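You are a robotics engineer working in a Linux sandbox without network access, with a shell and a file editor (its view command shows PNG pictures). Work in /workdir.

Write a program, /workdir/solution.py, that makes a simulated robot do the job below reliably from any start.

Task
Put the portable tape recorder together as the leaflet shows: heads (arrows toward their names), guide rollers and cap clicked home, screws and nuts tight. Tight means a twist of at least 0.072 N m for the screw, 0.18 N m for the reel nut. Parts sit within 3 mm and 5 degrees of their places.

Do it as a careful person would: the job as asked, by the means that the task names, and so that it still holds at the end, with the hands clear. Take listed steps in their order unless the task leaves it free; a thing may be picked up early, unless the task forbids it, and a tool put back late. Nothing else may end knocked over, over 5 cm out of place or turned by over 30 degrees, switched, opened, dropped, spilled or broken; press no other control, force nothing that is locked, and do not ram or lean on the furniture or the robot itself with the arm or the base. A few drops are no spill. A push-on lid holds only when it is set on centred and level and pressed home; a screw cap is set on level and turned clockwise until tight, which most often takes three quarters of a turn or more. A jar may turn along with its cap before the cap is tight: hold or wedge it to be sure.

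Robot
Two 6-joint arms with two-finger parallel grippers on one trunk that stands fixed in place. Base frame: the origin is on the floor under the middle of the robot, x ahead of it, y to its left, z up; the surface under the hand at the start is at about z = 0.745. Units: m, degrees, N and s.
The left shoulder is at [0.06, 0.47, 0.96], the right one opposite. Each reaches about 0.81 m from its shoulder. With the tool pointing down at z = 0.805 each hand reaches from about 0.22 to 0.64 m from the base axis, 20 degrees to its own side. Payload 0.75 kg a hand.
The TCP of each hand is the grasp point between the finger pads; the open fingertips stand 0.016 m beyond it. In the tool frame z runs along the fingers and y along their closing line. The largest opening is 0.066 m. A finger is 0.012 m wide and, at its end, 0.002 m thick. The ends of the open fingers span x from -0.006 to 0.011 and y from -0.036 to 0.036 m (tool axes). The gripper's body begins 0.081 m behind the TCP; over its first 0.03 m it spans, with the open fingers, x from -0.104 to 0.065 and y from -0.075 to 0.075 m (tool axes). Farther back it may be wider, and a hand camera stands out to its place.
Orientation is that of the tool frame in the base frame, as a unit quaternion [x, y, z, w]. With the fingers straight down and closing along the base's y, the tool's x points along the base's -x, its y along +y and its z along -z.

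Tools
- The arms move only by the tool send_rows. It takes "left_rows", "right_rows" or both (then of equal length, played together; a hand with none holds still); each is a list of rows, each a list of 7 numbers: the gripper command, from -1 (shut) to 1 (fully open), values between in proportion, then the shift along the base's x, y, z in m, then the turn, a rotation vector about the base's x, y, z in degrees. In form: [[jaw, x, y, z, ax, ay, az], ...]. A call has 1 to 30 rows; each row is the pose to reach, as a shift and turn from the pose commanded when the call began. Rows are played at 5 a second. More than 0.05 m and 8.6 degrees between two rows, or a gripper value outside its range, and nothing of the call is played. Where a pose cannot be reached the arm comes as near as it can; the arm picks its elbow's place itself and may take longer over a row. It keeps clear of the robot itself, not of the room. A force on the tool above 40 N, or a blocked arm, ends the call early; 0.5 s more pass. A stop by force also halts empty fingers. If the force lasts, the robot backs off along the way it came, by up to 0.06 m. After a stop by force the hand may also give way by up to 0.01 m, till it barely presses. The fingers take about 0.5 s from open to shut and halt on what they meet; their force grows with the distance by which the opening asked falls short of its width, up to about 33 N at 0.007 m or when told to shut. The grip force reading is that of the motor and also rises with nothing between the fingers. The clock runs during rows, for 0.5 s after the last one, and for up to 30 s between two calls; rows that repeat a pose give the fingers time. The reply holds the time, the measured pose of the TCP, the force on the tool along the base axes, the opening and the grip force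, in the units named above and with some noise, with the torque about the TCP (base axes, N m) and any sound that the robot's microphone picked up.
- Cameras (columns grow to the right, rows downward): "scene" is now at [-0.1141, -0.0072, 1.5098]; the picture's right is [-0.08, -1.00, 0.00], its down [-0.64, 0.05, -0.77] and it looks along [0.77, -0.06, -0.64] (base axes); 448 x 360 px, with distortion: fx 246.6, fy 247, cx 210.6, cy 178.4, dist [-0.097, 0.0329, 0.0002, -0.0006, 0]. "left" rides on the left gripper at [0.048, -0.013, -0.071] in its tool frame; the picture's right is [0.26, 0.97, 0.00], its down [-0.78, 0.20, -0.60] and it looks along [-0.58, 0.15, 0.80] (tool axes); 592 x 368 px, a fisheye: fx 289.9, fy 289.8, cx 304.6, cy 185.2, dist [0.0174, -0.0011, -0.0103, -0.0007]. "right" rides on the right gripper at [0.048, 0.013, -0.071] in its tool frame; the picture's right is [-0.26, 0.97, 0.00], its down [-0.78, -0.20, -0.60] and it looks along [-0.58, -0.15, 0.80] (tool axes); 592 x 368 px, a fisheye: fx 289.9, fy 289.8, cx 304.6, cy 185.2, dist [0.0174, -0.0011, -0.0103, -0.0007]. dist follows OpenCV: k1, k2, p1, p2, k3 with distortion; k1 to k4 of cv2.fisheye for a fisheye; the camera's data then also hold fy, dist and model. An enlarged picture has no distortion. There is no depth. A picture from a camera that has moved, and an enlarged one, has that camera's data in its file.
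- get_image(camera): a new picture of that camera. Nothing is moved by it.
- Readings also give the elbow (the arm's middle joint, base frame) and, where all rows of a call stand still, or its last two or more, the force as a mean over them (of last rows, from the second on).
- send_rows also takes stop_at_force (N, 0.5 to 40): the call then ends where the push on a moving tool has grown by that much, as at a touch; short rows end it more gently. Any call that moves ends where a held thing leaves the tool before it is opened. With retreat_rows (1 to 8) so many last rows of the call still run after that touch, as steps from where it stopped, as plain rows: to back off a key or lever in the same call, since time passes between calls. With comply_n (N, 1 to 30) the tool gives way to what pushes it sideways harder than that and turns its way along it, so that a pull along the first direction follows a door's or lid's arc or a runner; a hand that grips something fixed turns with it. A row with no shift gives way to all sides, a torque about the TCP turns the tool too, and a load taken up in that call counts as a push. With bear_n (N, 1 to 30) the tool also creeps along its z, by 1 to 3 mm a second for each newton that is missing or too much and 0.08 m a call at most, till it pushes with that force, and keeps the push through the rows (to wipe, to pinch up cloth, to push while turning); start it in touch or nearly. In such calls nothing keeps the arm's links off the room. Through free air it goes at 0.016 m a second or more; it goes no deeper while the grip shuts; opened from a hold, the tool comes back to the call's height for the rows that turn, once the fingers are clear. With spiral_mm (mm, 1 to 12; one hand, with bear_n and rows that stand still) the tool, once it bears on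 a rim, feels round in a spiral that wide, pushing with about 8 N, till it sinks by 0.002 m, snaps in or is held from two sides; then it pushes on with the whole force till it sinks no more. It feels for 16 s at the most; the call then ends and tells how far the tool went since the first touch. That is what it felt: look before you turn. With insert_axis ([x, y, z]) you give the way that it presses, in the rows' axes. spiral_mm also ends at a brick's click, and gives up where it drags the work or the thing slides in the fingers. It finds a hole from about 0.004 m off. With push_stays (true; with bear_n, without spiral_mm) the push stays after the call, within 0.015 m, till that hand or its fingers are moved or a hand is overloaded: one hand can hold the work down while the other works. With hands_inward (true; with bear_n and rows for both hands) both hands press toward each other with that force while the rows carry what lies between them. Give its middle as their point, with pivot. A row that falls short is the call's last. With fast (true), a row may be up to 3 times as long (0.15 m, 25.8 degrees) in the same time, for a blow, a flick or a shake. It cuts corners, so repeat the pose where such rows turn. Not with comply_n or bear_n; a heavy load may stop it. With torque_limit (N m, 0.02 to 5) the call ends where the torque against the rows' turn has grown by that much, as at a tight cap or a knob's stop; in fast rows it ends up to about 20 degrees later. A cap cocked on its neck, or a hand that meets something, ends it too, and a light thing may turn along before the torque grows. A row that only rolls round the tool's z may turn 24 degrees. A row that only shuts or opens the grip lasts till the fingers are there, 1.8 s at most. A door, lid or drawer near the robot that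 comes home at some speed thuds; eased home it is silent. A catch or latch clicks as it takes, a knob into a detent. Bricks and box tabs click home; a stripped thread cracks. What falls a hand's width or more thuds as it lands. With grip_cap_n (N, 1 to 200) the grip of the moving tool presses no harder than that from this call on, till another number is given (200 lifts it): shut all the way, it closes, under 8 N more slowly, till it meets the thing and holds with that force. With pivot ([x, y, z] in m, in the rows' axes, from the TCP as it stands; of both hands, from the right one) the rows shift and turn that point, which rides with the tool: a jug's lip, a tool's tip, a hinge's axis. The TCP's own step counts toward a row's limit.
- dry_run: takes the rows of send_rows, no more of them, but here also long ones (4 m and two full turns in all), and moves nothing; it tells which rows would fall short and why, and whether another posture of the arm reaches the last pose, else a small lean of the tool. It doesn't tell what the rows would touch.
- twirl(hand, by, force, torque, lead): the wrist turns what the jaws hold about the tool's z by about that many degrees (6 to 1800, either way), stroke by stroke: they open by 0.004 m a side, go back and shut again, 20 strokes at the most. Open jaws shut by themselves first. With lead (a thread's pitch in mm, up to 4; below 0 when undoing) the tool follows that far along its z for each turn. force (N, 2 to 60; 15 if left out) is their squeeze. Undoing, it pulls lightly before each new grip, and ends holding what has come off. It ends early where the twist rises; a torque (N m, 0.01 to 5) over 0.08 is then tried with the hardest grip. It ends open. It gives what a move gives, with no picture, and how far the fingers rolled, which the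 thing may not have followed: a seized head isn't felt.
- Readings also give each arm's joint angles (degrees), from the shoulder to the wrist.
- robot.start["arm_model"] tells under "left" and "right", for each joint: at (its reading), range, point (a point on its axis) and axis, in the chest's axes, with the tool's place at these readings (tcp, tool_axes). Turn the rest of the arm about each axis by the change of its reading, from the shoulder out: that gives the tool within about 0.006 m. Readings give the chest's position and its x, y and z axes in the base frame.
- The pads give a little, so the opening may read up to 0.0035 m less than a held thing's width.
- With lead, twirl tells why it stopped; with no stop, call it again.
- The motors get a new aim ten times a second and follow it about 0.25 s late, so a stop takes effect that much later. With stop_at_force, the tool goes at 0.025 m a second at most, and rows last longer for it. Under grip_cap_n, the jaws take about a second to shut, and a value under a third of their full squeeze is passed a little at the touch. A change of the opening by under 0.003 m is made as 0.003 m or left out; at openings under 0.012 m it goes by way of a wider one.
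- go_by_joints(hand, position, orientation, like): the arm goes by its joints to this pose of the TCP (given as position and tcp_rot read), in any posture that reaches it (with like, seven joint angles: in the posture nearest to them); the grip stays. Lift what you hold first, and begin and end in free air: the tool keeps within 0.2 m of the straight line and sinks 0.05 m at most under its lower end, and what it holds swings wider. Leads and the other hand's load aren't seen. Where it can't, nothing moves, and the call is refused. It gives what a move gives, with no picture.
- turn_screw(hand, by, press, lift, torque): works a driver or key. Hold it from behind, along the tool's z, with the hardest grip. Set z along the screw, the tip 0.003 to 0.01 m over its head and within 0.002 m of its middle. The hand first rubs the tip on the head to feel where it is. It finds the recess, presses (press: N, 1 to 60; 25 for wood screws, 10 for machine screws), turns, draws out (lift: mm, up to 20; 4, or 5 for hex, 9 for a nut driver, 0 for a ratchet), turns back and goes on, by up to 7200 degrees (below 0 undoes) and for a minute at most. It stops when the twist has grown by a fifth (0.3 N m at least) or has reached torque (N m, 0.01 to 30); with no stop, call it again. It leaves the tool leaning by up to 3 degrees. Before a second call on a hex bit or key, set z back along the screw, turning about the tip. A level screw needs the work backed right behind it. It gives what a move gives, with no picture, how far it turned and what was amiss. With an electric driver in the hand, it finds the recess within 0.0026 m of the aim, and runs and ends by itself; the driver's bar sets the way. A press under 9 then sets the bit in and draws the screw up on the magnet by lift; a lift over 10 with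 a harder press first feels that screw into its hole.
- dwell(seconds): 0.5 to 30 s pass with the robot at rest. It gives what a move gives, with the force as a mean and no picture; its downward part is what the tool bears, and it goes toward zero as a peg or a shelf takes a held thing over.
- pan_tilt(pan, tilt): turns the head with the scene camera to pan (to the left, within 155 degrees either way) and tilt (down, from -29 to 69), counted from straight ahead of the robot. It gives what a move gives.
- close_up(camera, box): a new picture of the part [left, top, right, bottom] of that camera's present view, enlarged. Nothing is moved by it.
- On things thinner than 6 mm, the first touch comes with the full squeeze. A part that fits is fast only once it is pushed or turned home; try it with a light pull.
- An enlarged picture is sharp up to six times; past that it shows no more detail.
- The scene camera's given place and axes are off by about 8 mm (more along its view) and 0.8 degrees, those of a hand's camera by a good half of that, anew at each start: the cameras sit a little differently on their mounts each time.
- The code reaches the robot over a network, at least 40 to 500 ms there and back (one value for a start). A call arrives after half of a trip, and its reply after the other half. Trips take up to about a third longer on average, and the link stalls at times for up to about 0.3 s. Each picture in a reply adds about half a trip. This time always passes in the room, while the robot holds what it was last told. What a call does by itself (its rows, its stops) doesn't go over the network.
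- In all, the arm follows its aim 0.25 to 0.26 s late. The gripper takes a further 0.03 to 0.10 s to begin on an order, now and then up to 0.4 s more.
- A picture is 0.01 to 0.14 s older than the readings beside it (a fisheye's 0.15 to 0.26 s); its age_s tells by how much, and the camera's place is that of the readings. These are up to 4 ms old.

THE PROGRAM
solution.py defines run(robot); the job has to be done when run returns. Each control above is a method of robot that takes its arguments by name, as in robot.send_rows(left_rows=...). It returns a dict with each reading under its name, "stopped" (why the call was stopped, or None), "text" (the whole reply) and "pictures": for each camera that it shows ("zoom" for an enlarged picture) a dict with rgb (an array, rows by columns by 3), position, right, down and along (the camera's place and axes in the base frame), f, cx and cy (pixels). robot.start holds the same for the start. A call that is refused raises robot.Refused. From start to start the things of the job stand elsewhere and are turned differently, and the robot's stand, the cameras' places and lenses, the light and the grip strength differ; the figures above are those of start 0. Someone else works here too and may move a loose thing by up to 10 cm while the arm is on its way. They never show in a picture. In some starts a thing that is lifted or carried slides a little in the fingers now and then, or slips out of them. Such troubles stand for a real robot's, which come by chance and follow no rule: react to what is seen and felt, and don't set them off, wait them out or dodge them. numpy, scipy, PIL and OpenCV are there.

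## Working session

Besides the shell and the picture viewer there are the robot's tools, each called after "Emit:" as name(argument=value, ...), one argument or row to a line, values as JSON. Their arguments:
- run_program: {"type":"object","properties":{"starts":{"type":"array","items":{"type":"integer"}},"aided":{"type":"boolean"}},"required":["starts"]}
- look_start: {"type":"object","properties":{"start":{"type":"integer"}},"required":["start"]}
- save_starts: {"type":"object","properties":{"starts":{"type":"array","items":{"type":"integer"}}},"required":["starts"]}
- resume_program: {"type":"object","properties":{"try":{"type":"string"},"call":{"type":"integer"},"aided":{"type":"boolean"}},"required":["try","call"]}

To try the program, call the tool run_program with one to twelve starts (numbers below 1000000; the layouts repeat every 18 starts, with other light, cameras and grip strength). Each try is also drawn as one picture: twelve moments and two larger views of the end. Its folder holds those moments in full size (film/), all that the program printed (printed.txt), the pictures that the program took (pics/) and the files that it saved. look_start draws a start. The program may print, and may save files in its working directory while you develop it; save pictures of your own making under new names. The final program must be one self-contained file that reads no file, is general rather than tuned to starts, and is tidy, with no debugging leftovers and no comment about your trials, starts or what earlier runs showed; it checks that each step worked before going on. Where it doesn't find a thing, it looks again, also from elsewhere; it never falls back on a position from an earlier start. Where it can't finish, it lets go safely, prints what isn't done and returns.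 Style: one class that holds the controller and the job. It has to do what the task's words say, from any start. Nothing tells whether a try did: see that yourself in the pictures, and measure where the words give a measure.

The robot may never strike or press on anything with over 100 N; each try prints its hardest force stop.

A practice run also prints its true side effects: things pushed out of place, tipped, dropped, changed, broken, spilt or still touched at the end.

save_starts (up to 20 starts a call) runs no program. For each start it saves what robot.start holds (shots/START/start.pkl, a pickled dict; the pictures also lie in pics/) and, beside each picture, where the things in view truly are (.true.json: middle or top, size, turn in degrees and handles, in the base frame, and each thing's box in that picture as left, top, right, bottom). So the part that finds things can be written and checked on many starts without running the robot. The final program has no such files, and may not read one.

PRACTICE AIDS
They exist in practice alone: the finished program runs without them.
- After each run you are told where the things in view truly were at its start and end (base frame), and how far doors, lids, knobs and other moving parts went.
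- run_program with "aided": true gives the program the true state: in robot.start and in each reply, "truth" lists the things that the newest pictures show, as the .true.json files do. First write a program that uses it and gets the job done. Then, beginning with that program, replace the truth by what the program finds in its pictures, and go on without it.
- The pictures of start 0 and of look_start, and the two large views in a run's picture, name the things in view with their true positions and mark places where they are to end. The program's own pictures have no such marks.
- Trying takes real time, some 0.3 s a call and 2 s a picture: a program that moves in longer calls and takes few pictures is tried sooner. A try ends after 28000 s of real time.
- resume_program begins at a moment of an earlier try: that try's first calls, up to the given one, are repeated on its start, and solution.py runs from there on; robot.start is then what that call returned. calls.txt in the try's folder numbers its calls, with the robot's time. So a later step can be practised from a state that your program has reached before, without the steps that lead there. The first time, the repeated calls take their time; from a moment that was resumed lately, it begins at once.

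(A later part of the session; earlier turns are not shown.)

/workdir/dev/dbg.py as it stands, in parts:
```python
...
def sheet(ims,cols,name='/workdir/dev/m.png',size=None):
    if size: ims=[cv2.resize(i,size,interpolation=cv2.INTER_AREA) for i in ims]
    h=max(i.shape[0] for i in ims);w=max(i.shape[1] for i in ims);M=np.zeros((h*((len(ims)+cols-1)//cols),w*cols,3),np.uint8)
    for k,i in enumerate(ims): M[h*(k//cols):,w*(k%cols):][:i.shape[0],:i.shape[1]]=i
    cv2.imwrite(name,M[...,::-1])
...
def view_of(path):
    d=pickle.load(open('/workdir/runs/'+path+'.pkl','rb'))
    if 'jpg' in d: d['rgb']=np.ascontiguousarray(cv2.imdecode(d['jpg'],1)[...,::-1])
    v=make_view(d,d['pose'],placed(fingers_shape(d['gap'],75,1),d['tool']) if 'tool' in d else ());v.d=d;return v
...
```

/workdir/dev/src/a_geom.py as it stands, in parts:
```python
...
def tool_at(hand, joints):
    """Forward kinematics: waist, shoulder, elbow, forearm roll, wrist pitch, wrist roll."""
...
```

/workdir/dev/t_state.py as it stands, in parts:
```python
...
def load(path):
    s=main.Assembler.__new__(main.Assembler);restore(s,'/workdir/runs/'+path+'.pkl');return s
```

```bash
cd /workdir; grep -v '##' runs/029_start156/log.txt | awk '/===== screw 4 insert/{f=1} f' | cut -c1-170 | grep -v -E 'settle|fingers|state at|things' | sed -e 's/lag \[[^]]*\]//' | head -190
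```

```text
   486 ===== screw 4 insert
   486 TAKE screw left lean 100 cost 3.84 rise 0.0 last False end [375.5 -38.5 747.3] -75 81 tilts 19 19 cpu 67.37
   495 look left -> v043
   495   rest screw True 0.76 0.55 moved [-0.5   0.12  0.57] at [599.7 251.7 749.2] tilt 80.99
   499 look left -> v044
   506   second 0.61 [ 1.   0.3  0.2  0.5  0.1 -0.1]
   507   grip 0 -> 7.8 33.4
   515 look left -> v045
   515   held 0.56 grip at [ 2.6  0.2 13.7] slid [-0.72  0.15  0.43] [-0.   0.7  0.4] gap 7.8
   518   grip 18 -> 17.8 0.1
   520 TAKE screw right lean 40 cost 1.05 rise 0.0 last True end [506.2  41.8 833.3] 74 0 tilts 41 40 cpu 70.17
   533 look right -> v046
   533   rest screw True 0.81 0.6 moved [ 1.3 -1.1  0.2] at [379.3 -49.1 749.1] tilt 81.04
   536 look right -> v047
   544   second 0.56 [ 0.2  0.3 -0.4 -0.7  0.   0.1]
   545   grip 0 -> 7.8 33.3
   554 look right -> v048
   554   held 0.79 grip at [ 0.9  0.3 14.4] slid [0.09 0.29 0.93] [-1.2  2.   1. ] gap 7.8
   554   rec True 0.83 284 [-0.3  0.1  1.1 -0.4 -0.4  0.2]
   554   MEASURE head cover True 0.87 [-0.4  1.5 -0.2] yaw 0.24 tilt 1.66 truth []
   558 look right -> v049
   558   held 0.79 grip at [ 0.9  0.3 14.5] slid [ 0.01 -0.    0.14] [-0.1  0.   0.1] gap 7.8
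   558   rec True 0.82 277 [-0.1 -0.2  0.3 -0.1 -0.2  0. ]
   558   MEASURE head cover True 0.88 [-0.6  1.7 -0.8] yaw 0.32 tilt 1.56 truth []
   571     creep False 4 0.2 0.4 4.5 | [-1.7  1.1 17.5] 0.8 F [0. 0. 2.]
   575     creep False 4 -0.9 1.0 5.3 | [-0.9  1.7 11.7] 0.8 F [-2. -3.  2.]
   576     slide 3 push 0 [ 0.5 -0.3  4.9] 0.1 F [2. 2. 2.]
   578     swing 8 push 4 [-0.3 -0.7  3.8] 0.6 F [-3. -4.  8.]
   580   grip 18 -> 17.6 0.1
   582 look right -> v050
   582   rec True 0.84 289 [ 0.1  0.1 -0.3 -0.2 -0.2 -0.5]
   582   MEASURE screw True 0.67 [0.2 0.1 3.8] yaw -0.44 tilt 0.78 truth []
   582 ===== screw 5 insert
   582 TAKE screw left lean -80 cost 6.2 rise 0.0 last False end [408.9 142.9 747.3] -135 81 tilts 1 1 cpu 74.54
   594 look left -> v051
   594   rest screw True 0.77 0.6 moved [ 0.54 -0.26  0.71] at [580.1 184.  749.5] tilt 80.98
   598 look left -> v052
   610   second 0.45 [-0.3 -0.2  0.  -0.1  0.1  0. ]
   611   grip 0 -> 8.0 33.0
   617 look left -> v053
   617   held 0.69 grip at [-0.6 -0.2 13.3] slid [-1.4 -0.2  0.7] [0.2 0.3 1.4] gap 8.0
   620   grip 18 -> 17.8 0.0
   622 TAKE screw right lean -40 cost 1.87 rise 0.0 last True end [536.3 -82.  833.7] 23 0 tilts 41 40 cpu 76.59
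   634 look right -> v054
   634   rest screw True 0.81 0.56 moved [-0.4 -2.1 -0. ] at [401.6 133.9 748.8] tilt 80.98
   638 look right -> v055
   650   second 0.73 [-0.1  0.1 -0.4  0.7 -0.  -0.1]
   651   grip 0 -> 7.8 33.1
   661 look right -> v056
   661   held 0.68 grip at [ 3.4  0.1 14.6] slid [-1.2  0.1  1.4] [-0.1 -3.1  0.3] gap 7.8
   661   rec True 0.84 89 [-0.1 -0.7 -0.1  0.   0.1  0. ]
   661   MEASURE head cover True 0.9 [-0.7  0.7  0.5] yaw 0.96 tilt 0.71 truth []
   664 look right -> v057
   664   held 0.67 grip at [ 3.3  0.1 14.8] slid [-0.13  0.01  0.16] [ 0.1 -0.6  0.1] gap 7.8
   664   rec True 0.80 80 [-0.1 -0.2  0.1  0.   0.  -0. ]
   664   MEASURE head cover True 0.93 [-0.8  1.  -0.2] yaw 0.81 tilt 0.4 truth []
   670     creep False 4 -0.2 -0.1 3.8 | [-0.2  1.  13.7] 0.4 F [0. 1. 2.]
   672     creep True 3 -0.6 -0.4 1.5 | [-0.1  1.2 11.7] 0.5 F [-1. -2.  2.]
   673     slide 3 push 0 [-0.3  1.4 11.5] 0.3 F [-1.  1.  5.]
   677     slide 17 push 3 [ 1.7 -2.9  5.3] 0.7 F [-2. -2.  2.]
   679     swing 8 push 4 [-0.8 -2.6  4.1] 0.9 F [-4. -6.  6.]
   681   grip 18 -> 17.8 0.0
   683 look right -> v058
   683   rec True 0.79 247 [-0.7 -0.  -0.   0.3  0.3  0.1]
   683   MEASURE screw False 0.14 [-0.9 -2.7  4. ] yaw 49.78 tilt 0.94 truth []
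   683 MISHAP screw: the screw does not show on its place
   683    in ['run', 'advance', 'insert', 'inspect']
   684   grip 27.8 -> 27.8 0.2
   691 look right -> v059
   691   rec True 0.83 177 [ 0.1 -0.4 -0.4 -0.1  0.1 -0.1]
   691   MEASURE screw True 0.26 [-0.   0.1  4. ] yaw 0.08 tilt 0.4 truth []
   695 overview [1921  692] -> v060
   695   spot 0.72 [572.3 -36.8 810.9] -77.37
   695 SURVEY 19 rec [583.8 -23.5 814.5] -76.61 err [ 1.   0.1 -0.2 -0.6  2.3 -3.6] [-0.  -0.2  0.2  1.9 -1.6  3.3] [-9.5 17.7 -0.   0.  -0.1  0.7] cpu 94.64 MB 311
   695 ===== screw 4 finish
   695 STROKE left -110 cost 2.61 tilt 35.02
   716 look left -> v061
   716   rec True 0.93 187 [-1.6  0.7 -0.8 -0.4  0.2  0.1]
   716   MEASURE screw True 0.62 [-0.   0.   4.1] yaw -0.03 tilt 0.52 truth []
   733   grip 0 -> 7.8 32.5
   737     wind 0.097 0.110  gap 7.8 h 3.83 F [-5.  4.  2.]
   740     creep True 1 -1.6 -0.1 2.6 | [-0.   4.3 22.7] 144.8 F [-5.  7.  1.]
   744     wind 0.106 0.063  gap 7.8 h 3.58 F [-6.  4.  2.]
   748     creep True 1 0.1 -1.1 3.1 | [ 0.6  4.9 24.1] 144.9 F [-3.  5.  1.]
   752     wind 0.075 0.010  gap 7.8 h 3.34 F [-6.  4.  4.]
   756     creep True 1 -0.2 1.1 3.8 | [-0.7  4.7 22.1] 145.2 F [-4.  7.  1.]
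   760     wind 0.068 0.031  gap 7.8 h 3.09 F [-8.  6.  4.]
   764 look left -> v062
   764   rec True 0.85 243 [ 0.3 -0.3  0.4 -0.1 -0.2 -0.2]
   764   MEASURE screw True 0.54 [0.  0.  2.6] yaw -1.21 tilt 0.82 truth []
   765     creep True 1 1.6 -0.7 0.6 | [-0.3  5.2 22.2] 145.2 F [-5.  8.  0.]
   768     wind 0.101 -0.012  gap 7.8 h 2.35 F [-5.  2.  0.]
   773     creep True 2 -0.7 -0.2 3.7 | [ 0.4  5.  22.1] 144.7 F [-1.  1.  2.]
   777     wind 0.107 0.023  gap 7.8 h 2.11 F [-6.  3.  3.]
   782     creep True 2 0.2 -0.3 2.7 | [ 0.4  5.3 22.7] 144.9 F [-2.  3.  1.]
   785     wind 0.132 0.061  gap 8.0 h 1.86 F [-5.  2.  3.]
   789     creep True 1 -0.5 0.6 3.6 | [-0.7  4.6 21.5] 145.0 F [-5.  6.  1.]
   793     wind 0.088 0.020  gap 7.8 h 1.62 F [-7.  4.  3.]
   796 look left -> v063
   796   rec True 0.87 243 [-0.2 -0.4  0.1 -0.   0.  -0.1]
   796   MEASURE screw True 0.62 [ 0.1 -0.   2. ] yaw -0.51 tilt 0.61 truth []
   798     creep True 1 -0.3 -0.8 2.0 | [ 0.6  4.4 22.3] 145.0 F [-5.  7.  0.]
   801     wind 0.079 0.045  gap 8.0 h 1.75 F [-6.  4.  1.]
   805     creep True 1 -0.2 0.5 3.3 | [-0.6  4.8 21.6] 145.2 F [-4.  6.  1.]
   809     wind 0.056 -0.010  gap 7.6 h 1.51 F [-8.  4.  3.]
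   812     creep True 1 -0.0 0.9 3.6 | [ 0.1  5.3 21.1] 144.8 F [-5.  6.  1.]
   816     wind 0.056 0.041  gap 8.0 h 1.27 F [-8.  4.  3.]
   820     creep True 1 -0.0 -0.6 2.4 | [-0.2  4.4 21.1] 145.1 F [-4.  6.  1.]
   824     wind 0.071 0.001  gap 7.6 h 1.02 F [-8.  5.  3.]
   828 look left -> v064
   828   rec True 0.89 244 [ 0.   0.1  0.1  0.  -0.  -0. ]
   828   MEASURE screw True 0.55 [ 0.  -0.   0.6] yaw -0.14 tilt 0.46 truth []
   829     creep True 1 -0.0 0.2 3.1 | [-0.2  4.7 21.1] 145.2 F [-4.  7.  0.]
   833     wind 0.098 0.070  gap 8.0 h 0.39 F [-7.  5.  4.]
   836     creep True 1 -1.1 1.4 2.4 | [-0.7  4.6 21.1] 144.8 F [-4.  7.  2.]
   840     wind 0.074 0.023  gap 7.8 h 0.15 F [-6.  5.  4.]
   843     creep True 0 -0.4 -0.8 0.7 | [ 0.7  4.1 21.1] 145.5 F [-4.  4.  1.]
   847     wind 0.089 0.071  gap 8.0 h 0.0 F [-6.  4.  4.]
   851     creep True 2 0.0 1.1 0.5 | [-0.9  5.  21. ] 145.0 F [-5.  8. -0.]
   855     wind 0.103 0.028  gap 7.8 h 0.0 F [-5.  2.  3.]
   859 look left -> v065
   859   rec True 0.84 232 [ 0.  -0.1  0.   0.  -0.  -0.1]
   859   MEASURE screw True 0.62 [ 0.  -0.  -0.4] yaw -0.59 tilt 0.18 truth []
   860     creep True 1 -0.7 1.5 3.8 | [-0.8  5.3 21.1] 145.0 F [-6.  8.  3.]
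   864     wind 0.095 0.053  gap 7.6 h -0.41 F [-7.  5.  4.]
   868     creep True 2 -0.5 -0.5 2.4 | [ 0.6  4.6 21.2] 144.8 F [-5.  6.  1.]
   872     wind 0.065 -0.014  gap 7.8 h -0.41 F [-8.  6.  4.]
   876     creep True 1 -0.1 1.1 1.9 | [-0.8  5.2 21.1] 144.9 F [-4.  6.  0.]
   880     wind 0.124 0.109  gap 7.8 h -0.41 F [-8.  5.  3.]
   883     creep True 1 0.0 -0.7 3.1 | [ 1.   4.8 21.3] 145.1 F [-5.  6.  1.]
   887     wind 0.196 0.137  gap 7.8 h -0.41 F [-7.  4.  3.]
   891 look left -> v066
   891   rec True 0.87 245 [ 0.1  0.  -0.  -0.  -0.  -0. ]
   891   MEASURE screw True 0.73 [ 0.1  0.  -1.1] yaw -0.26 tilt 0.97 truth []
   894     creep False 3 -0.6 -1.6 2.9 | [-0.5  5.5 20.9] 144.4 F [-3.  4.  5.]
   897     wind 0.199 0.142  gap 7.8 h -1.14 F [-8.  4.  4.]
   902     creep True 2 0.5 0.7 3.2 | [-0.6  5.3 20.9] 145.0 F [-2.  4.  2.]
   906     wind 0.190 0.133  gap 7.8 h -1.14 F [-8.  5.  4.]
   907   grip 18 -> 17.6 0.1
   909 look left -> v067
   909   rec True 0.79 81 [ 0.4 -0.1 -0.2 -0.   0.1 -0. ]
   909   MEASURE screw True 0.8 [-0.  -0.2 -0.5] yaw -0.62 tilt 0.84 truth []
   909 ===== screw 5 finish
   909 STROKE right -110 cost 2.52 tilt 34.93
   922 look right -> v068
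   922   rec True 0.81 194 [-0.2  0.2  0.2 -0.3 -0.1 -0. ]
   922   MEASURE screw True 0.29 [ 0.1  0.  -2.2] yaw 0.18 tilt 3.06 truth []
   938   grip 0 -> 0.0 25.7
   938    in ['run', 'advance', 'tighten', 'clasp', 'check_grip']
   939   grip 10.0 -> 9.8 0.0
   944 overview [1921  692] -> v069
   944   spot 0.72 [572.3 -36.8 810.9] -77.4
   944 SURVEY 19 rec [584.2 -23.4 814.5] -76.63 err [ 1.   0.2 -0.3 -0.5  2.3 -3.7] [-0.  -0.2  0.1  1.9 -1.6  3.3] [-9.5 18.2  0.   0.  -0.1  0.7] cpu 113.82 MB 327
   944 ===== screw 5 finish
   944 STROKE right -110 cost 2.52 tilt 34.92
   967 look right -> v070
   967   rec True 0.77 198 [-0.  -0.2 -0.  -0.1 -0.1  0. ]
   967   MEASURE screw False 0.17 [ 0.1  0.  -2.2] yaw 0.18 tilt 3.06 truth []
   967 MISHAP screw: the screw does not show on its place
   967    in ['run', 'advance', 'tighten', 'clasp', 'inspect']
   968   grip 28.0 -> 28.0 0.0
   976 look right -> v071
   976   rec True 0.80 151 [ 0.  -0.4 -0.6 -0.   0.2  0. ]
   976   MEASURE screw True 0.33 [-0.2  0.  -2. ] yaw -0.03 tilt 1.13 truth []
   980 overview [1921  692] -> v072
   980   spot 0.72 [572.4 -36.8 810.8] -77.4
   980 SURVEY 19 rec [584.2 -23.4 814.5] -76.63 err [ 1.   0.2 -0.3 -0.5  2.3 -3.7] [-0.  -0.1  0.1  1.9 -1.6  3.3] [-9.5 18.1 -0.   0.  -0.1  0.7] cpu 127.52 MB 327
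   980 ===== screw 5 finish
   980 STROKE right -110 cost 2.52 tilt 34.92
  1002 look right -> v073
  1002   rec True 0.78 192 [-0.2  0.1  0.2 -0.2 -0.2  0. ]
  1002   MEASURE screw True 0.27 [ 0.  -0.1 -3.4] yaw -0.19 tilt 0.6 truth []
  1017   grip 0 -> 0.0 25.3
  1017    in ['run', 'advance', 'tighten', 'clasp', 'check_grip']
  1018   grip 10.0 -> 9.8 0.1
  1023 overview [1921  692] -> v074
  1023   spot 0.71 [572.3 -36.8 810.8] -77.4
  1023 SURVEY 19 rec [584.4 -23.3 814.5] -76.61 err [ 1.   0.2 -0.3 -0.5  2.3 -3.7] [-0.  -0.1  0.1  1.9 -1.6  3.3] [-9.5 18.3  0.   0.  -0.1  0.7] cpu 139.56 MB 327
  1023 ===== screw 5 finish
  1023 STROKE right -110 cost 2.52 tilt 34.91
  1043 look right -> v075
  1043   rec True 0.80 195 [ 0.1 -0.1  0.1 -0.1 -0.  -0.1]
  1043   MEASURE screw False 0.0 [ 0.  -0.1 -3.4] yaw -0.19 tilt 0.6 truth []
  1043 MISHAP screw: the screw does not show on its place
  1043    in ['run', 'advance', 'tighten', 'clasp', 'inspect']
  1043 ENOUGH
  1043 END 5 done; mishaps 5 cpu 140.02 MB 327
```

```bash
cd /workdir/dev; cat > pics.py <<'E'
from dbg import *
R='/workdir/runs/'+sys.argv[1]+'/'
ims=[]
for n in sys.argv[2:]:
    f=glob.glob(R+'v%03d_*.jpg'%int(n))[0];im=cv2.imread(f)[...,::-1].copy();cv2.putText(im,n,(10,30),0,1,(255,255,0),2);ims.append(im)
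sheet(ims,3,size=(592,592))
E
python3 pics.py 029_start156 56 57 58 59 68 71
```

```text
(no output)
```

View /workdir/dev/m.png

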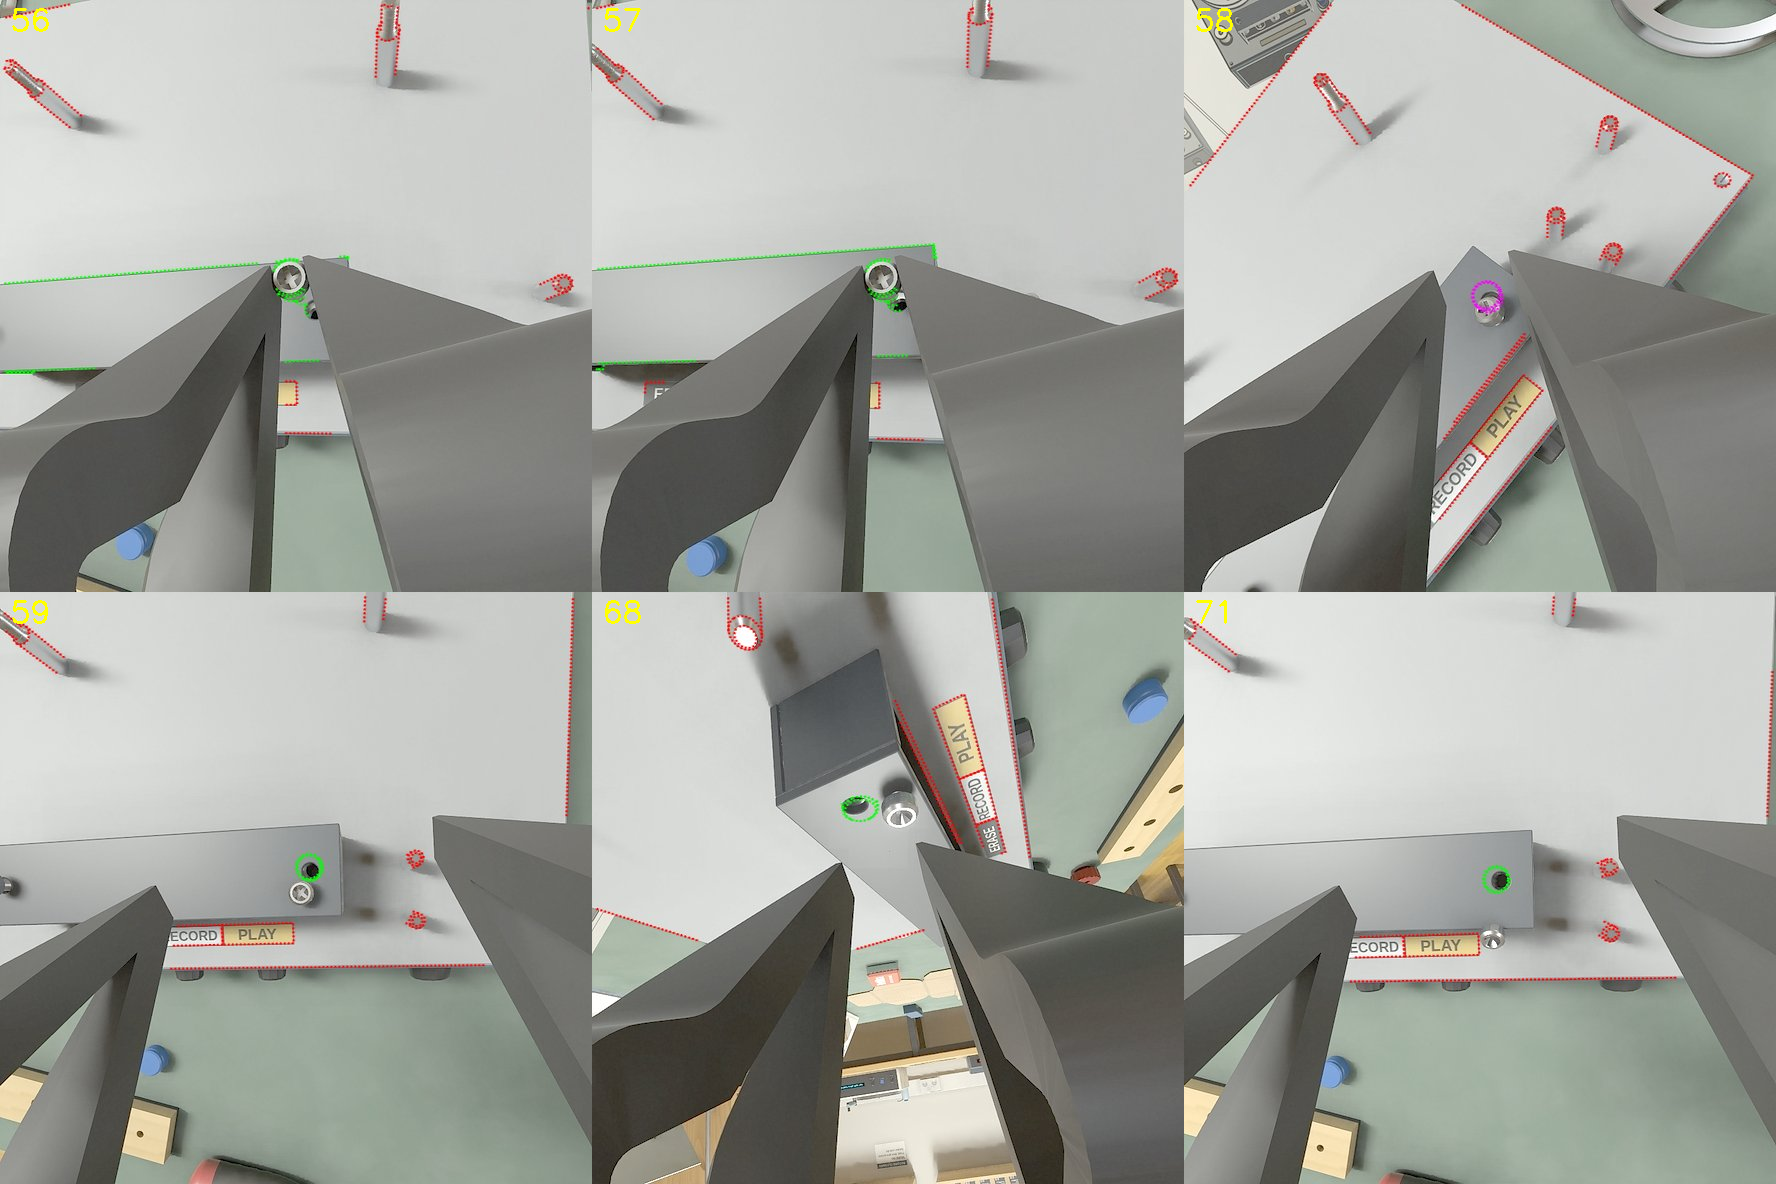

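```bash
cd /workdir/dev; cat > zoom.py <<'E'
from dbg import *
ims=[]
for a in sys.argv[2:]:
    n,x,y,r=map(int,a.split(','));v=view_of(sys.argv[1]+'/v%03d'%n);im=(np.sqrt(v.rgb/255)*255).astype(np.uint8)
    im=cv2.resize(cv2.getRectSubPix(im,(2*r,2*r),(x,y)),(500,500),interpolation=cv2.INTER_CUBIC);cv2.putText(im,str(n),(10,30),0,1,(255,255,0),2);ims.append(im)
sheet(ims,3)
E
python3 zoom.py 029_start156 57,292,285,50 58,305,305,50 59,305,290,50 68,290,220,70 70,290,220,110 71,310,315,60;  grep -n -A12 'grip 0 -> 7.8 33.1' ../runs/029_start156/log.txt | grep -E 'settle|##' | cut -c1-250|head
```

```text
295-   663   settle 1 calls, miss [ 0.  -0.3  0.9] of 1 Fz 2.0
300-   666   settle 3 calls, miss [-0.2 -0.1  0.3] of 0.5 Fz 1.2
```

View /workdir/dev/m.png

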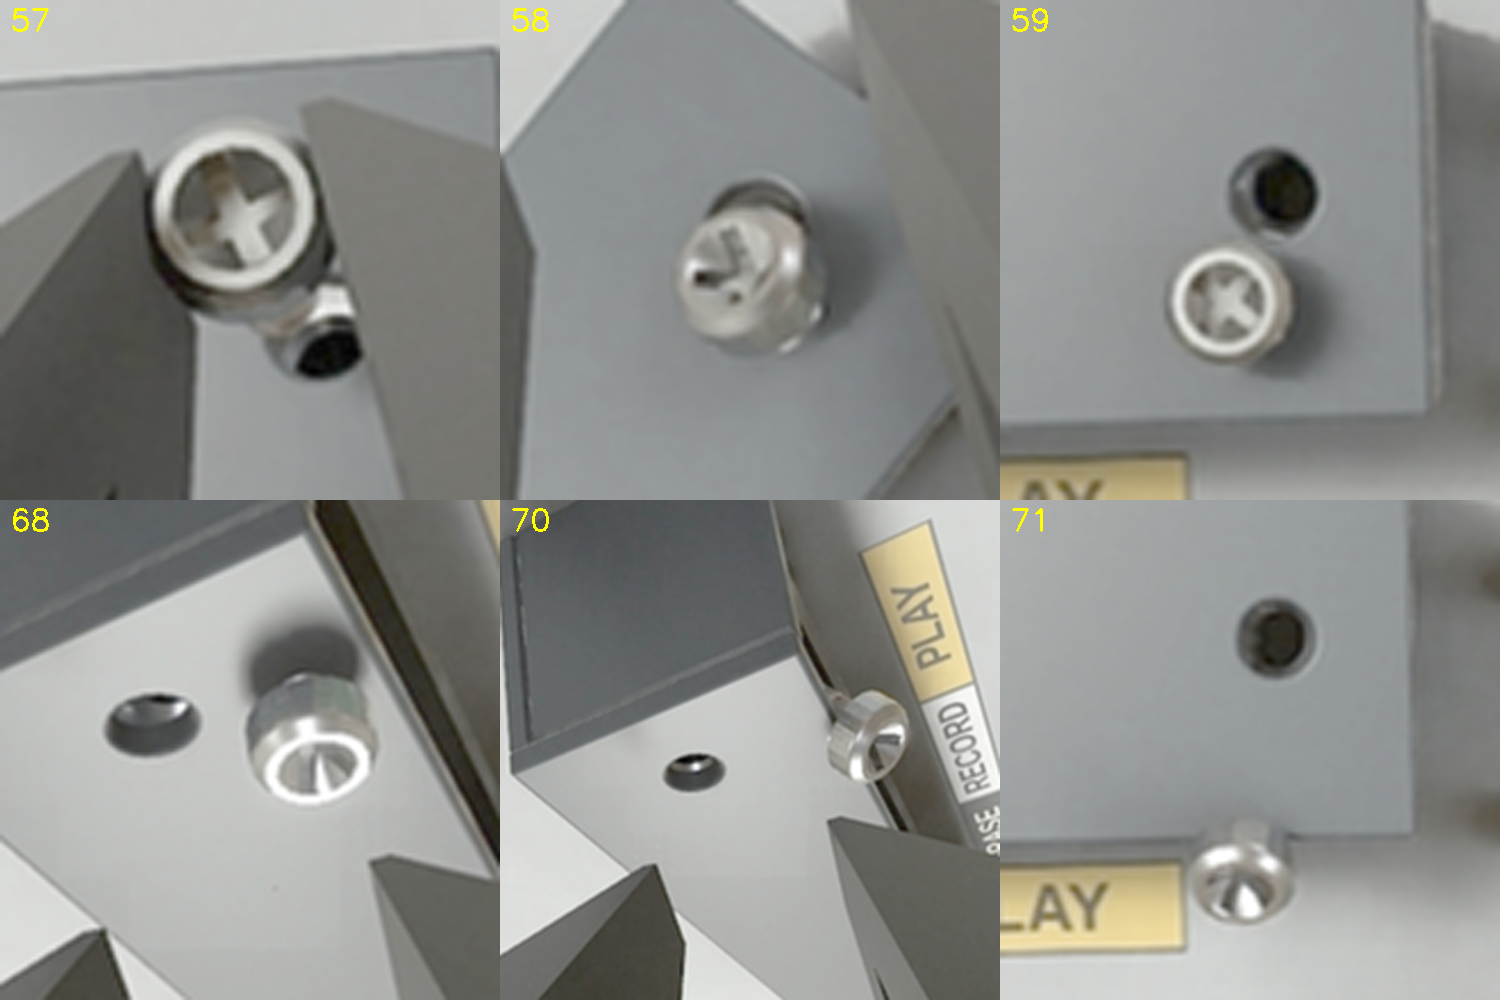

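```bash
cd /workdir; grep -v '##' runs/029_start148/log.txt | awk '/===== head cover 3 insert/{f=1} f' | cut -c1-170 | grep -v -E 'settle|fingers|state at|things| grip [1-9]' | sed -e 's/lag \[[^]]*\]//' | head -150
```

```text
  1045 ===== head cover 3 insert
  1060 look right -> v071
  1060   rest head cover True 0.72 0.77 moved [-0.14 -0.7   0.8 ] at [ 462.9 -282.3  762.9] tilt 0.09
  1060   SIDE -0.3 was -30 truth []
  1060 TAKE head cover right lean -40 cost 1.21 rise 0.0 last True end [591.6 -84.6 813.9] 81 0 tilts 40 40 cpu 189.15
  1072 look right -> v072
  1072   rest head cover True 0.84 0.85 moved [ 1.6  0.6 -1.7] at [ 464.5 -281.7  761.2] tilt 0.36
  1081 look right -> v073
  1085   second 0.89 [ 0.1 -0.2 -0.4 -0.  -0.2  0.1]
  1086   grip 0 -> 32.5 32.9
  1093 look right -> v074
  1093   held 0.96 grip at [ 2.8  0.2 11. ] slid [ 0.05  0.2  -0.1 ] [-0.7  0.5 -0.4] gap 32.5
  1093   rec True 0.86 98 [ 0.2 -0.1 -0.3 -0.1  0.   0. ]
  1097 look right -> v075
  1097   held 0.91 grip at [ 2.9  0.2 10.9] slid [ 0.07  0.03 -0.07] [-0.2 -0.  -0.1] gap 32.5
  1097   rec True 0.83 85 [-0.  -0.2  0.1  0.   0.   0.1]
  1113     creep False 4 0.5 1.1 -0.9 | [-0.5 -0.7 31.5] 0.5 F [-5. -3. -1.]
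  1117     creep False 4 0.8 -0.5 3.3 | [-0.2  2.1 25. ] 1.4 F [-4. -1. -0.]
  1118     slide 3 push 0 [-1.3 -0.4 14.2] 0.3 F [ 8.  3. -1.]
  1119     slide 3 push 0 [-1.3  0.2 11.2] 0.1 F [-5. -2. -0.]
  1121     slide 3 push 0 [-0.1 -2.4 12.1] 0.6 F [2. 1. 1.]
  1122     slide 3 push 6 [-2.   0.6  7.6] 0.4 F [-3. -3.  3.]
  1123     slide 3 push 0 [-0.1 -0.8  5.9] 0.3 F [2. 1. 2.]
  1125     slide 3 push 0 [ 0.  -0.6  5.5] 0.3 F [0. 0. 3.]
  1126     slide 3 push 10 [-1.1  0.5  0.6] 0.2 F [2. 1. 8.]
  1131 look right -> v076
  1131   rec True 0.92 89 [ 0.   0.4  0.2 -0.   0.  -0. ]
  1131   MEASURE head cover True 0.9 [-0.6  0.4  0.1] yaw -0.16 tilt 0.14 truth []
  1131 ===== head cover 3 finish
  1131 ===== screw 4 insert
  1131 TAKE screw right lean 50 cost 1.7 rise 0.0 last True end [ 581.5 -147.6  832.9] 101 0 tilts 31 50 cpu 193.22
  1139 look right -> v077
  1139   rest screw True 0.72 0.5 moved [0.7 1.2 0.3] at [ 418.4 -414.6  748.8] tilt 81.01
  1144 look right -> v078
  1151   second 0.32 [ 0.2  0.4  0.1  1.   0.1 -0.1]
  1152   grip 0 -> 7.8 33.3
  1160 look right -> v079
  1160   held 0.71 grip at [ 1.3 -0.1 16.1] slid [ 0.2 -0.1  1.9] [ 0.3  0.5 -0.2] gap 7.8
  1160   rec True 0.84 172 [ 0.8  0.5  0.9 -0.3 -0.1  0.2]
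  1160   MEASURE head cover True 0.78 [-0.4  0.3 -0.4] yaw -0.39 tilt 0.54 truth []
  1164 look right -> v080
  1164   held 0.75 grip at [ 1.2 -0.1 16.3] slid [-0.05 -0.03  0.21] [ 0.1 -0.1 -0.1] gap 7.8
  1164   rec True 0.86 161 [ 0.2  0.2 -0.  -0.   0.1 -0. ]
  1164   MEASURE head cover True 0.75 [-0.5  0.3 -0.4] yaw -0.31 tilt 0.56 truth []
  1175     creep False 4 0.1 0.1 3.7 | [-0.6  0.9 15. ] 0.3 F [ 2.  1. -1.]
  1177     creep True 2 -0.3 -0.2 2.8 | [-0.8  0.3 11.4] 0.4 F [ 9.  2. -1.]
  1179     slide 3 push 0 [ 1.8 -1.7 12.9] 0.7 F [2. 1. 1.]
  1183     slide 17 push 3 [-0.7 -0.  11.4] 0.3 F [-0.  1. -1.]
  1184     slide 3 push 0 [ 0.1 -1.6 11.6] 0.4 F [-7. -2.  3.]
  1188     slide 17 push 3 [-0.3 -0.5  9.3] 0.4 F [ 8.  3. -1.]
  1190     slide 3 push 0 [ 0.8 -0.6  7.5] 0.3 F [ 0. -0.  1.]
  1191     slide 3 push 0 [ 0.6 -0.4  6.4] 0.4 F [1. 0. 2.]
  1192     slide 3 push 6 [0.2 0.1 3.5] 0.3 F [-7. -1.  4.]
  1195     swing 8 push 4 [-0.  -0.5  3.9] 0.4 F [ 8.  4. -2.]
  1199 look right -> v081
  1199   rec True 0.88 61 [ 0.1 -0.2  0.   0.  -0.  -0.1]
  1199   MEASURE screw True 0.7 [0.1 0.1 4.3] yaw 0.25 tilt 0.89 truth []
  1199 ===== screw 5 insert
  1199 TAKE screw left lean 50 cost 2.51 rise 0.0 last True end [601.4 -20.8 832.9] -19 0 tilts 31 50 cpu 196.18
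  1209 look left -> v082
  1209   rest screw True 0.77 0.47 moved [ 3.3  0.3 -0.1] at [423.9 247.4 748.8] tilt 81.02
  1214 look left -> v083
  1221   second 0.61 [ 0.4  0.6  0.5  1.7 -0.  -0.2]
  1222   grip 0 -> 7.8 33.3
  1229 look left -> v084
  1229   held 0.53 0.63 grip at [-0.2 -0.2 14.5] slid [-0.4 -0.2  1.4] [  1.  -11.6  -0.9] gap 7.8
  1229   rec True 0.77 96 [-0.1 -0.8  1.   0.3  0.  -0. ]
  1229   MEASURE head cover True 0.83 [-0.  -1.  -0.4] yaw 0.53 tilt 0.92 truth []
  1244 look left -> v085
  1244   held 0.61 grip at [-0.3  0.1 14.4] slid [-0.12  0.35 -0.15] [-0.8  0.1  0.5] gap 7.8
  1244   rec True 0.71 95 [-0.3 -0.6  0.6  0.1 -0.  -0.1]
  1244   MEASURE head cover True 0.69 [ 0.4 -1.8 -0.5] yaw 0.3 tilt 1.92 truth []
  1262     creep False 4 -0.6 1.6 -0.6 | [ 0.8 -1.2 15.3] 3.4 F [ 1. -2. -0.]
  1266     creep False 4 0.4 1.1 3.1 | [-0.5 -0.8 14.3] 3.1 F [-3.  4.  1.]
  1268     slide 3 push 0 [ 8.7 11.1 18.6] 1.4 F [-7.  7.  5.]
  1272     slide 17 push 3 [13.3 16.6  4.6] 1.0 F [-5.  5. -1.]
  1274     swing 8 push 4 [31.1 13.1 -6.8] 2.3 F [-10.   7.   1.]
  1279 look left -> v086
  1279   rec True 0.75 148 [-0.5  0.7 -0.8  0.4 -0.3  0. ]
  1279   MEASURE screw False 0.0 [32.3 13.3 -9.4] yaw -148.85 tilt 2.43 truth []
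  1279 MISHAP screw: the screw does not show on its place
  1279    in ['run', 'advance', 'insert', 'inspect']
  1294 look left -> v087
  1294   rec True 0.84 213 [ 0.2  0.2 -1.  -0.3  0.1  0.1]
  1294   MEASURE screw False 0.0 [32.3 13.3 -9.4] yaw -148.85 tilt 2.43 truth []
  1298 overview [1920  695] -> v088
  1298   spot 0.1 [526.2 -54.1 818.8] 82.13
  1298 SURVEY 19 rec [535.8 -57.9 813.6] 80.88 err [ 0.6  0.2 -0.2 -3.2 -2.2  1.7] [-1.  -0.3  0.5  0.1  0.2  2.8] [-4.5 -9.6 -0.7 -0.1  0.  -1.3] cpu 224.82 MB 340
  1298 ===== screw 5 insert
  1298 TAKE screw right lean 45 cost 1.86 rise 0.0 last True end [602.3 -22.  832.7] 61 0 tilts 36 45 cpu 225.05
  1334 look right -> v089
  1334   rest screw False 0.71 0.3 moved [ 5.9  4.9 -0.4] at [505.3  14.  818.1] tilt 81.0
  1348 look left -> v090
  1348   rest screw False 0.64 0.44 moved [1.2 5.8 6.1] at [506.4  19.8 824.1] tilt 179.99
  1348 MISHAP screw: there is no way to bring the screw to its place
  1348    in ['run', 'advance', 'insert', 'fetch']
  1357 overview [1920  695] -> v091
  1357   spot 0.17 [526.2 -54.  818.7] 82.12
  1357 SURVEY 19 rec [535.8 -57.9 813.6] 80.88 err [ 0.6  0.2 -0.2 -3.2 -2.2  1.7] [-1.  -0.3  0.5  0.1  0.2  2.8] [-4.5 -9.6 -0.7 -0.1  0.  -1.3] cpu 255.07 MB 340
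  1357 ===== screw 5 insert
  1357 TAKE screw right lean 50 cost 3.63 rise 0.0 last True end [602.3 -22.  832.7] 61 0 tilts 31 50 cpu 256.06
  1395 look right -> v092
  1395   rest screw False 0.74 0.24 moved [5.4 0.9 0.6] at [503.8   8.5 818.9] tilt 81.01
  1412 look right -> v093
  1412   rest screw True 0.68 0.5 moved [ 1.5  6.2 -0.4] at [505.3  14.7 818.4] tilt 81.0
  1412 MISHAP screw: there is no way to bring the screw to its place
  1412    in ['run', 'advance', 'insert', 'fetch']
  1421 overview [1920  695] -> v094
  1421   spot 0.17 [526.2 -54.  818.8] 82.13
  1421 SURVEY 19 rec [535.8 -57.9 813.6] 80.88 err [ 0.6  0.2 -0.2 -3.2 -2.2  1.7] [-1.  -0.3  0.5  0.1  0.2  2.8] [-4.5 -9.6 -0.7 -0.1  0.  -1.3] cpu 280.76 MB 340
  1421 ===== screw 5 insert
  1459 look right -> v095
  1459   rest screw NO 0.66 0.32 moved [ 8.7 16.5 -0.1] at [506.8  21.5 818.3] tilt 80.99
  1459 MISHAP screw: the screw is not where it was
  1459    in ['run', 'advance', 'insert', 'fetch', 'visit', 'sight_resting', 'sight_resting']
  1467 overview [1920  695] -> v096
  1467   spot 0.17 [526.2 -54.  818.8] 82.12
  1467 SURVEY 19 rec [535.8 -57.9 813.6] 80.88 err [ 0.6  0.2 -0.2 -3.2 -2.2  1.7] [-1.  -0.3  0.5  0.1  0.2  2.8] [-4.5 -9.6 -0.7 -0.1  0.  -1.3] cpu 305.94 MB 340
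  1467 ===== screw 5 insert
  1467 TAKE screw right lean 40 cost 4.15 rise 0.0 last True end [602.3 -22.  832.7] 61 0 tilts 41 40 cpu 306.61
  1501 look right -> v097
  1501   rest screw True 0.73 0.31 moved [ 6.9  7.2 -0.1] at [506.4  16.1 818.4] tilt 81.0
  1505 look right -> v098
  1525   second 0.14 [-0.2  0.5 -0.7 -0.5 -0.   0.1]
  1526   grip 0 -> 0.0 25.8
  1526    in ['run', 'advance', 'insert', 'fetch', 'take', 'check_grip']
  1526 ENOUGH
  1526 END 4 done; mishaps 6 cpu 307.83 MB 340
```

```bash
cd /workdir/dev; cat > calls.py <<'E'
from dbg import *
C=pickle.load(open('/workdir/runs/'+sys.argv[1]+'/calls.pkl','rb'));a,b=map(float,sys.argv[2:4])
for c in C:
    if a<=c['t']<=b:
        h=c['hand'];print('%.0f'%c['t'],c['caller'][0][:6],c['n'],'q',np.degrees(c['q']).round(1),'lag',np.degrees(c['aim']-c['q']).round(1),'p',(tool_at(h,c['q'])[:3,3]*1e3).round(1),np.round(c['F']),c['stopped'] or '')
E
python3 calls.py 029_start148 1224 1276; sed -n '/^SHOULDER/,$p' src/a_geom.py; awk '$1>=1224 && $1<=1280' ../runs/029_start148/log.txt | grep '##' | cut -c1-300 | head
```

```text
1228 follow 14 q [-49.1  58.8  40.7  37.5  43.8 -49.3] lag [-0.4 -0.4 -1.6  0.3  0.  -0.1] p [587.1  -9.7 882.6] [-6.  7.  1.] 
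1229 look 1 q [-49.1  58.8  40.6  37.5  43.7 -49.3] lag [-0.4 -0.5 -1.5  0.3  0.1 -0.1] p [587.4  -9.9 882.7] [-6.  8.  1.] 
1231 follow 3 q [-48.1  65.2  22.6  24.2  61.6 -35.7] lag [ 0.2 -1.9  1.5  0.4 -1.3 -0.3] p [579.8  -2.1 885.8] [-6.  6.  0.] 
1232 nudge 1 q [-48.1  65.9  22.5  24.7  57.6 -35.1] lag [ 0.5 -1.  -0.2  0.1 -0.6  0.2] p [586.5 -10.6 885.2] [-5.  5.  1.] 
1233 nudge 1 q [-47.6  67.2  20.6  23.9  57.6 -34. ] lag [ 0.3 -1.6  0.9  0.3 -1.2 -0.2] p [591.3  -9.8 882.2] [-5.  5.  0.] 
1234 nudge 1 q [-47.5  66.4  23.   24.1  56.3 -34.3] lag [ 0.3 -0.6 -1.9 -0.2  0.3  0.6] p [590.3  -9.  878.2] [-3.  4.  1.] 
1235 nudge 1 q [-47.5  67.4  19.9  23.2  57.5 -33. ] lag [ 0.3 -1.6  0.5  0.3 -0.8 -0.1] p [591.4 -11.7 884.5] [-1.  1.  0.] 
1236 nudge 1 q [-47.5  66.6  22.1  23.3  56.7 -33.3] lag [ 0.3 -0.7 -1.9  0.1  0.4  0.4] p [589.8 -10.3 879.8] [ 0. -0.  0.] 
1237 nudge 1 q [-47.5  67.5  19.7  23.1  57.8 -32.9] lag [ 0.3 -1.5 -0.1  0.1 -0.6  0.4] p [591.1 -11.2 884.1] [-2.  1. -1.] 
1239 follow 3 q [-47.8  62.6  29.3  24.7  58.8 -35.7] lag [-0.2 -0.3 -3.   0.1  0.5 -0. ] p [577.5   5.1 876. ] [-4.  5.  0.] 
1240 nudge 1 q [-47.8  64.   25.1  24.6  55.8 -35.1] lag [ 0.3  0.  -2.3  0.  -0.2  0.2] p [588.  -10.3 894.2] [-8.  8. -0.] 
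1241 nudge 1 q [-47.7  65.1  24.8  24.4  54.6 -34.9] lag [ 0.3  0.2 -2.7 -0.1  0.5  0.6] p [590.2 -12.1 884.7] [-6.  8.  1.] 
1242 nudge 1 q [-47.5  66.3  22.2  23.8  56.  -33.8] lag [ 0.3 -0.6 -0.6  0.2 -0.4  0. ] p [591.8 -11.5 885.3] [-3.  3.  1.] 
1243 nudge 1 q [-47.5  65.6  23.7  23.9  55.4 -34.1] lag [ 0.2  0.3 -2.4 -0.2  0.8  0.7] p [591.2 -10.7 883.4] [ 1. -1.  2.] 
1244 look 1 q [-47.5  65.6  23.8  23.9  55.3 -34.1] lag [ 0.2  0.3 -2.5 -0.2  0.8  0.7] p [591.3 -10.5 883.1] [ 0. -2.  2.] 
1245 follow 1 q [-47.4  64.2  25.7  23.3  59.7 -34.7] lag [-0.4 -2.3 -0.9  0.1  0.3 -0.5] p [581.9   2.5 878.5] [ 5. -6. -2.] 
1246 nudge 1 q [-47.5  64.6  24.2  23.8  55.7 -34.9] lag [-0.3 -0.2 -2.2 -0.   0.7  0.2] p [590.7  -9.9 892. ] [ 2. -2.  1.] 
1248 nudge 1 q [-47.5  65.4  24.1  23.8  55.6 -35. ] lag [-0.3  0.3 -2.7 -0.3  0.3  0.6] p [590.3  -9.6 882.7] [-4.  5.  1.] 
1248 nudge 1 q [-47.5  65.7  24.2  23.7  54.5 -35. ] lag [-0.3  0.8 -3.6 -0.3  1.1  1. ] p [591.  -12.4 880.3] [-3.  4.  1.] 
1249 nudge 1 q [-47.5  66.4  22.9  23.8  55.4 -34.3] lag [-0.3  0.5 -2.8 -0.   0.8  0.6] p [591.7 -11.6 879.6] [-0.  0.  1.] 
1250 nudge 1 q [-47.5  67.   22.   23.7  55.8 -34.1] lag [-0.3  0.2 -2.4 -0.3  0.8  0.6] p [591.8 -11.7 877.4] [-6.  7.  1.] 
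1251 nudge 1 q [-47.5  66.7  22.7  23.8  55.5 -34.3] lag [-0.3  0.6 -3.6 -0.6  1.6  0.9] p [591.5 -11.5 877.4] [-2.  3.  1.] 
1253 follow 3 q [-47.7  65.   24.   22.8  60.6 -34.8] lag [-0.3 -0.5  0.8  0.2 -0.5 -0.3] p [579.7  -0.7 878.3] [-4.  6.  6.] 
1254 nudge 1 q [-47.6  67.3  21.3  23.1  57.6 -34.3] lag [ 0.2 -1.   0.9  0.2 -0.9  0. ] p [588.1 -10.1 875.7] [-0.  0.  2.] 
1255 nudge 1 q [-47.5  69.1  18.2  22.2  58.6 -33. ] lag [ 0.4 -2.6  3.3  0.7 -2.4 -0.8] p [588.7 -12.4 872.3] [-4.  3. -0.] 
1256 nudge 1 q [-47.2  68.9  18.3  22.2  58.  -32.9] lag [ 0.3 -2.4  2.3  0.7 -1.5 -0.5] p [592.1 -11.  875.2] [ 2. -2.  1.] 
1257 nudge 1 q [-47.2  68.5  19.1  22.2  57.6 -32.9] lag [ 0.3 -2.   0.9  0.5 -0.6 -0.1] p [592.  -10.9 875.1] [ 4. -6.  2.] 
1258 nudge 1 q [-47.2  69.2  17.6  22.1  58.6 -32.4] lag [ 0.3 -2.7  1.8  0.4 -1.2 -0.3] p [591.9 -10.4 875.1] [ 0. -1.  1.] 
1258 nudge 1 q [-47.2  69.2  17.5  21.9  58.8 -32.2] lag [ 0.2 -2.8  1.3  0.3 -1.1 -0.2] p [591.8 -10.3 874.9] [ 0. -1.  0.] 
1260 nudge 1 q [-47.2  67.4  21.2  22.2  56.7 -32.6] lag [ 0.2 -0.8 -2.6 -0.2  0.8  0.3] p [591.1 -10.5 875.4] [ 0. -0. -1.] 
1260 nudge 1 q [-47.2  67.3  21.1  21.9  56.4 -32.7] lag [ 0.3 -0.4 -3.  -0.   1.   0.6] p [591.3 -12.1 878.2] [ 2. -4.  0.] 
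1261 nudge 1 q [-47.1  68.4  18.8  21.7  58.  -31.9] lag [ 0.2 -1.1 -1.1  0.2 -0.3 -0. ] p [592.2 -10.  876.9] [-2.  3.  0.] 
1262 nudge 1 q [-47.   67.6  20.8  21.9  56.4 -32.2] lag [ 0.2 -0.  -3.4 -0.4  1.1  0.4] p [592.7 -10.8 876.1] [ 1. -2. -0.] 
1263 nudge 1 q [-47.   68.2  19.1  21.4  57.2 -31.9] lag [ 0.2 -0.2 -2.  -0.2  0.6  0.2] p [592.8 -12.3 879.5] [ 1. -2.  0.] 
1264 nudge 1 q [-47.   69.2  17.8  21.3  57.8 -31.6] lag [ 0.2 -0.8 -0.7 -0.1  0.2  0. ] p [592.9 -12.1 874.5] [ 4. -4.  3.] 
1265 nudge 1 q [-47.   70.   16.5  21.   59.6 -31.6] lag [ 0.2 -1.5  0.5  0.  -1.2  0.1] p [590.9  -9.2 869.6] [-5.  4.  0.] 
1266 nudge 1 q [-47.   69.9  16.1  20.7  59.  -31.3] lag [ 0.1 -1.4  0.4  0.3 -1.1  0. ] p [592.4 -11.8 875. ] [-3.  4.  1.] 
1268 follow 3 q [-47.8  63.2  28.2  24.6  56.7 -36.3] lag [-0.1 -0.  -0.8 -0.3  0.2 -0.3] p [582.3  -2.2 880.5] [-7.  7.  5.] 
1272 follow 17 q [-47.6  63.8  28.5  23.7  58.  -36.4] lag [-0.2 -1.  -1.2  0.   0.   0.2] p [578.7   2.8 867. ] [-5.  5. -1.] 
1274 follow 8 q [-35.8  64.7  28.3 -18.8  59.8  38.2] lag [ 0.2 -0.7 -0.9 -0.4 -0.2  0.6] p [585.8  22.6 849.4] [-10.   7.   1.] 
1275 follow 1 q [-35.8  64.2  29.7 -18.7  58.9  38.5] lag [ 0.2 -1.3 -0.6  0.2 -0.2 -0.5] p [585.5  23.7 846.9] [ 6. -5. -0.] 
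SHOULDER = {"left": np.array([0.06, 0.47, 0.96]), "right": np.array([0.06, -0.47, 0.96])}
UPPER_ARM, FOREARM, WRIST = np.hypot(0.3, 0.06), 0.3, 0.1998
ELBOW_SET, SAFE_REACH = np.arctan2(0.06, 0.3), 0.601


def tool_at(hand, joints):
    """Forward kinematics: waist, shoulder, elbow, forearm roll, wrist pitch, wrist roll."""
    waist, shoulder, elbow, roll, pitch, spin = np.degrees(joints).T
    base = turn("z", waist)
    upper = base @ turn("y", shoulder + np.degrees(ELBOW_SET))
    fore = base @ turn("y", shoulder + elbow)
    tool = fore @ turn("z", roll) @ turn("y", pitch) @ turn("z", spin)
    links = UPPER_ARM * upper[..., :3, 2] + FOREARM * fore[..., :3, 2] + WRIST * tool[..., :3, 2]
    tool[..., :3, 3] = SHOULDER[hand] + links
    return tool


def wrist_of(hand, tool):
    return tool[..., :3, 3] - WRIST * tool[..., :3, 2] - SHOULDER[hand]


def joints_for(hand, tool, reach=UPPER_ARM + FOREARM - 1e-5):
    """Inverse kinematics with the elbow up and the wrist no farther from the shoulder than `reach`."""
    wrist = wrist_of(hand, tool)
    far = np.linalg.norm(wrist, axis=-1).clip(0.05, reach)
    waist = np.arctan2(wrist[..., 1], wrist[..., 0])
    slope = np.arctan2(np.hypot(wrist[..., 0], wrist[..., 1]), wrist[..., 2])
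    upper = slope - np.arccos((UPPER_ARM ** 2 + far ** 2 - FOREARM ** 2) / (2 * UPPER_ARM * far))
    fore = slope + np.arccos((FOREARM ** 2 + far ** 2 - UPPER_ARM ** 2) / (2 * FOREARM * far))
    rest = turn("y", -np.degrees(fore)) @ turn("z", -np.degrees(waist)) @ tool
    return np.stack([waist, upper - ELBOW_SET, fore - upper + ELBOW_SET, np.arctan2(rest[..., 1, 2], rest[..., 0, 2]),
                     np.arccos(rest[..., 2, 2].clip(-1, 1)), np.arctan2(rest[..., 2, 1], -rest[..., 2, 0])], -1)


def ramp(value, easy, limit):
    """A cost that grows from 0 at the easy value to 1 at the limit and is infinite past it."""
    share = np.maximum((value - easy) / (limit - easy), 0)
    return np.where(share > 1, np.inf, share ** 2)


def strain(hand, tool, push=0):
    """How awkward tool poses are for an arm that is to push down (N) in them; infinite where it cannot take them."""
    wrist = wrist_of(hand, tool)
    _, shoulder, _, roll, pitch, spin = np.moveaxis(np.degrees(joints_for(hand, tool)), -1, 0)
    return (2 * ramp(np.linalg.norm(wrist, axis=-1), 0.55, 0.598) + ramp(np.hypot(wrist[..., 0], wrist[..., 1]), 0.28, 0.19)
            + ramp(wrist[..., 0], 0.1, 0.0) + ramp(abs(roll), 40, 150) + ramp(pitch, 40, 15) + ramp(pitch, 90, 106)
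            + ramp(abs(spin) + 400 / (pitch + 1), 65, 171) / 2 + ramp(shoulder + push / 7, 65, 69))
```

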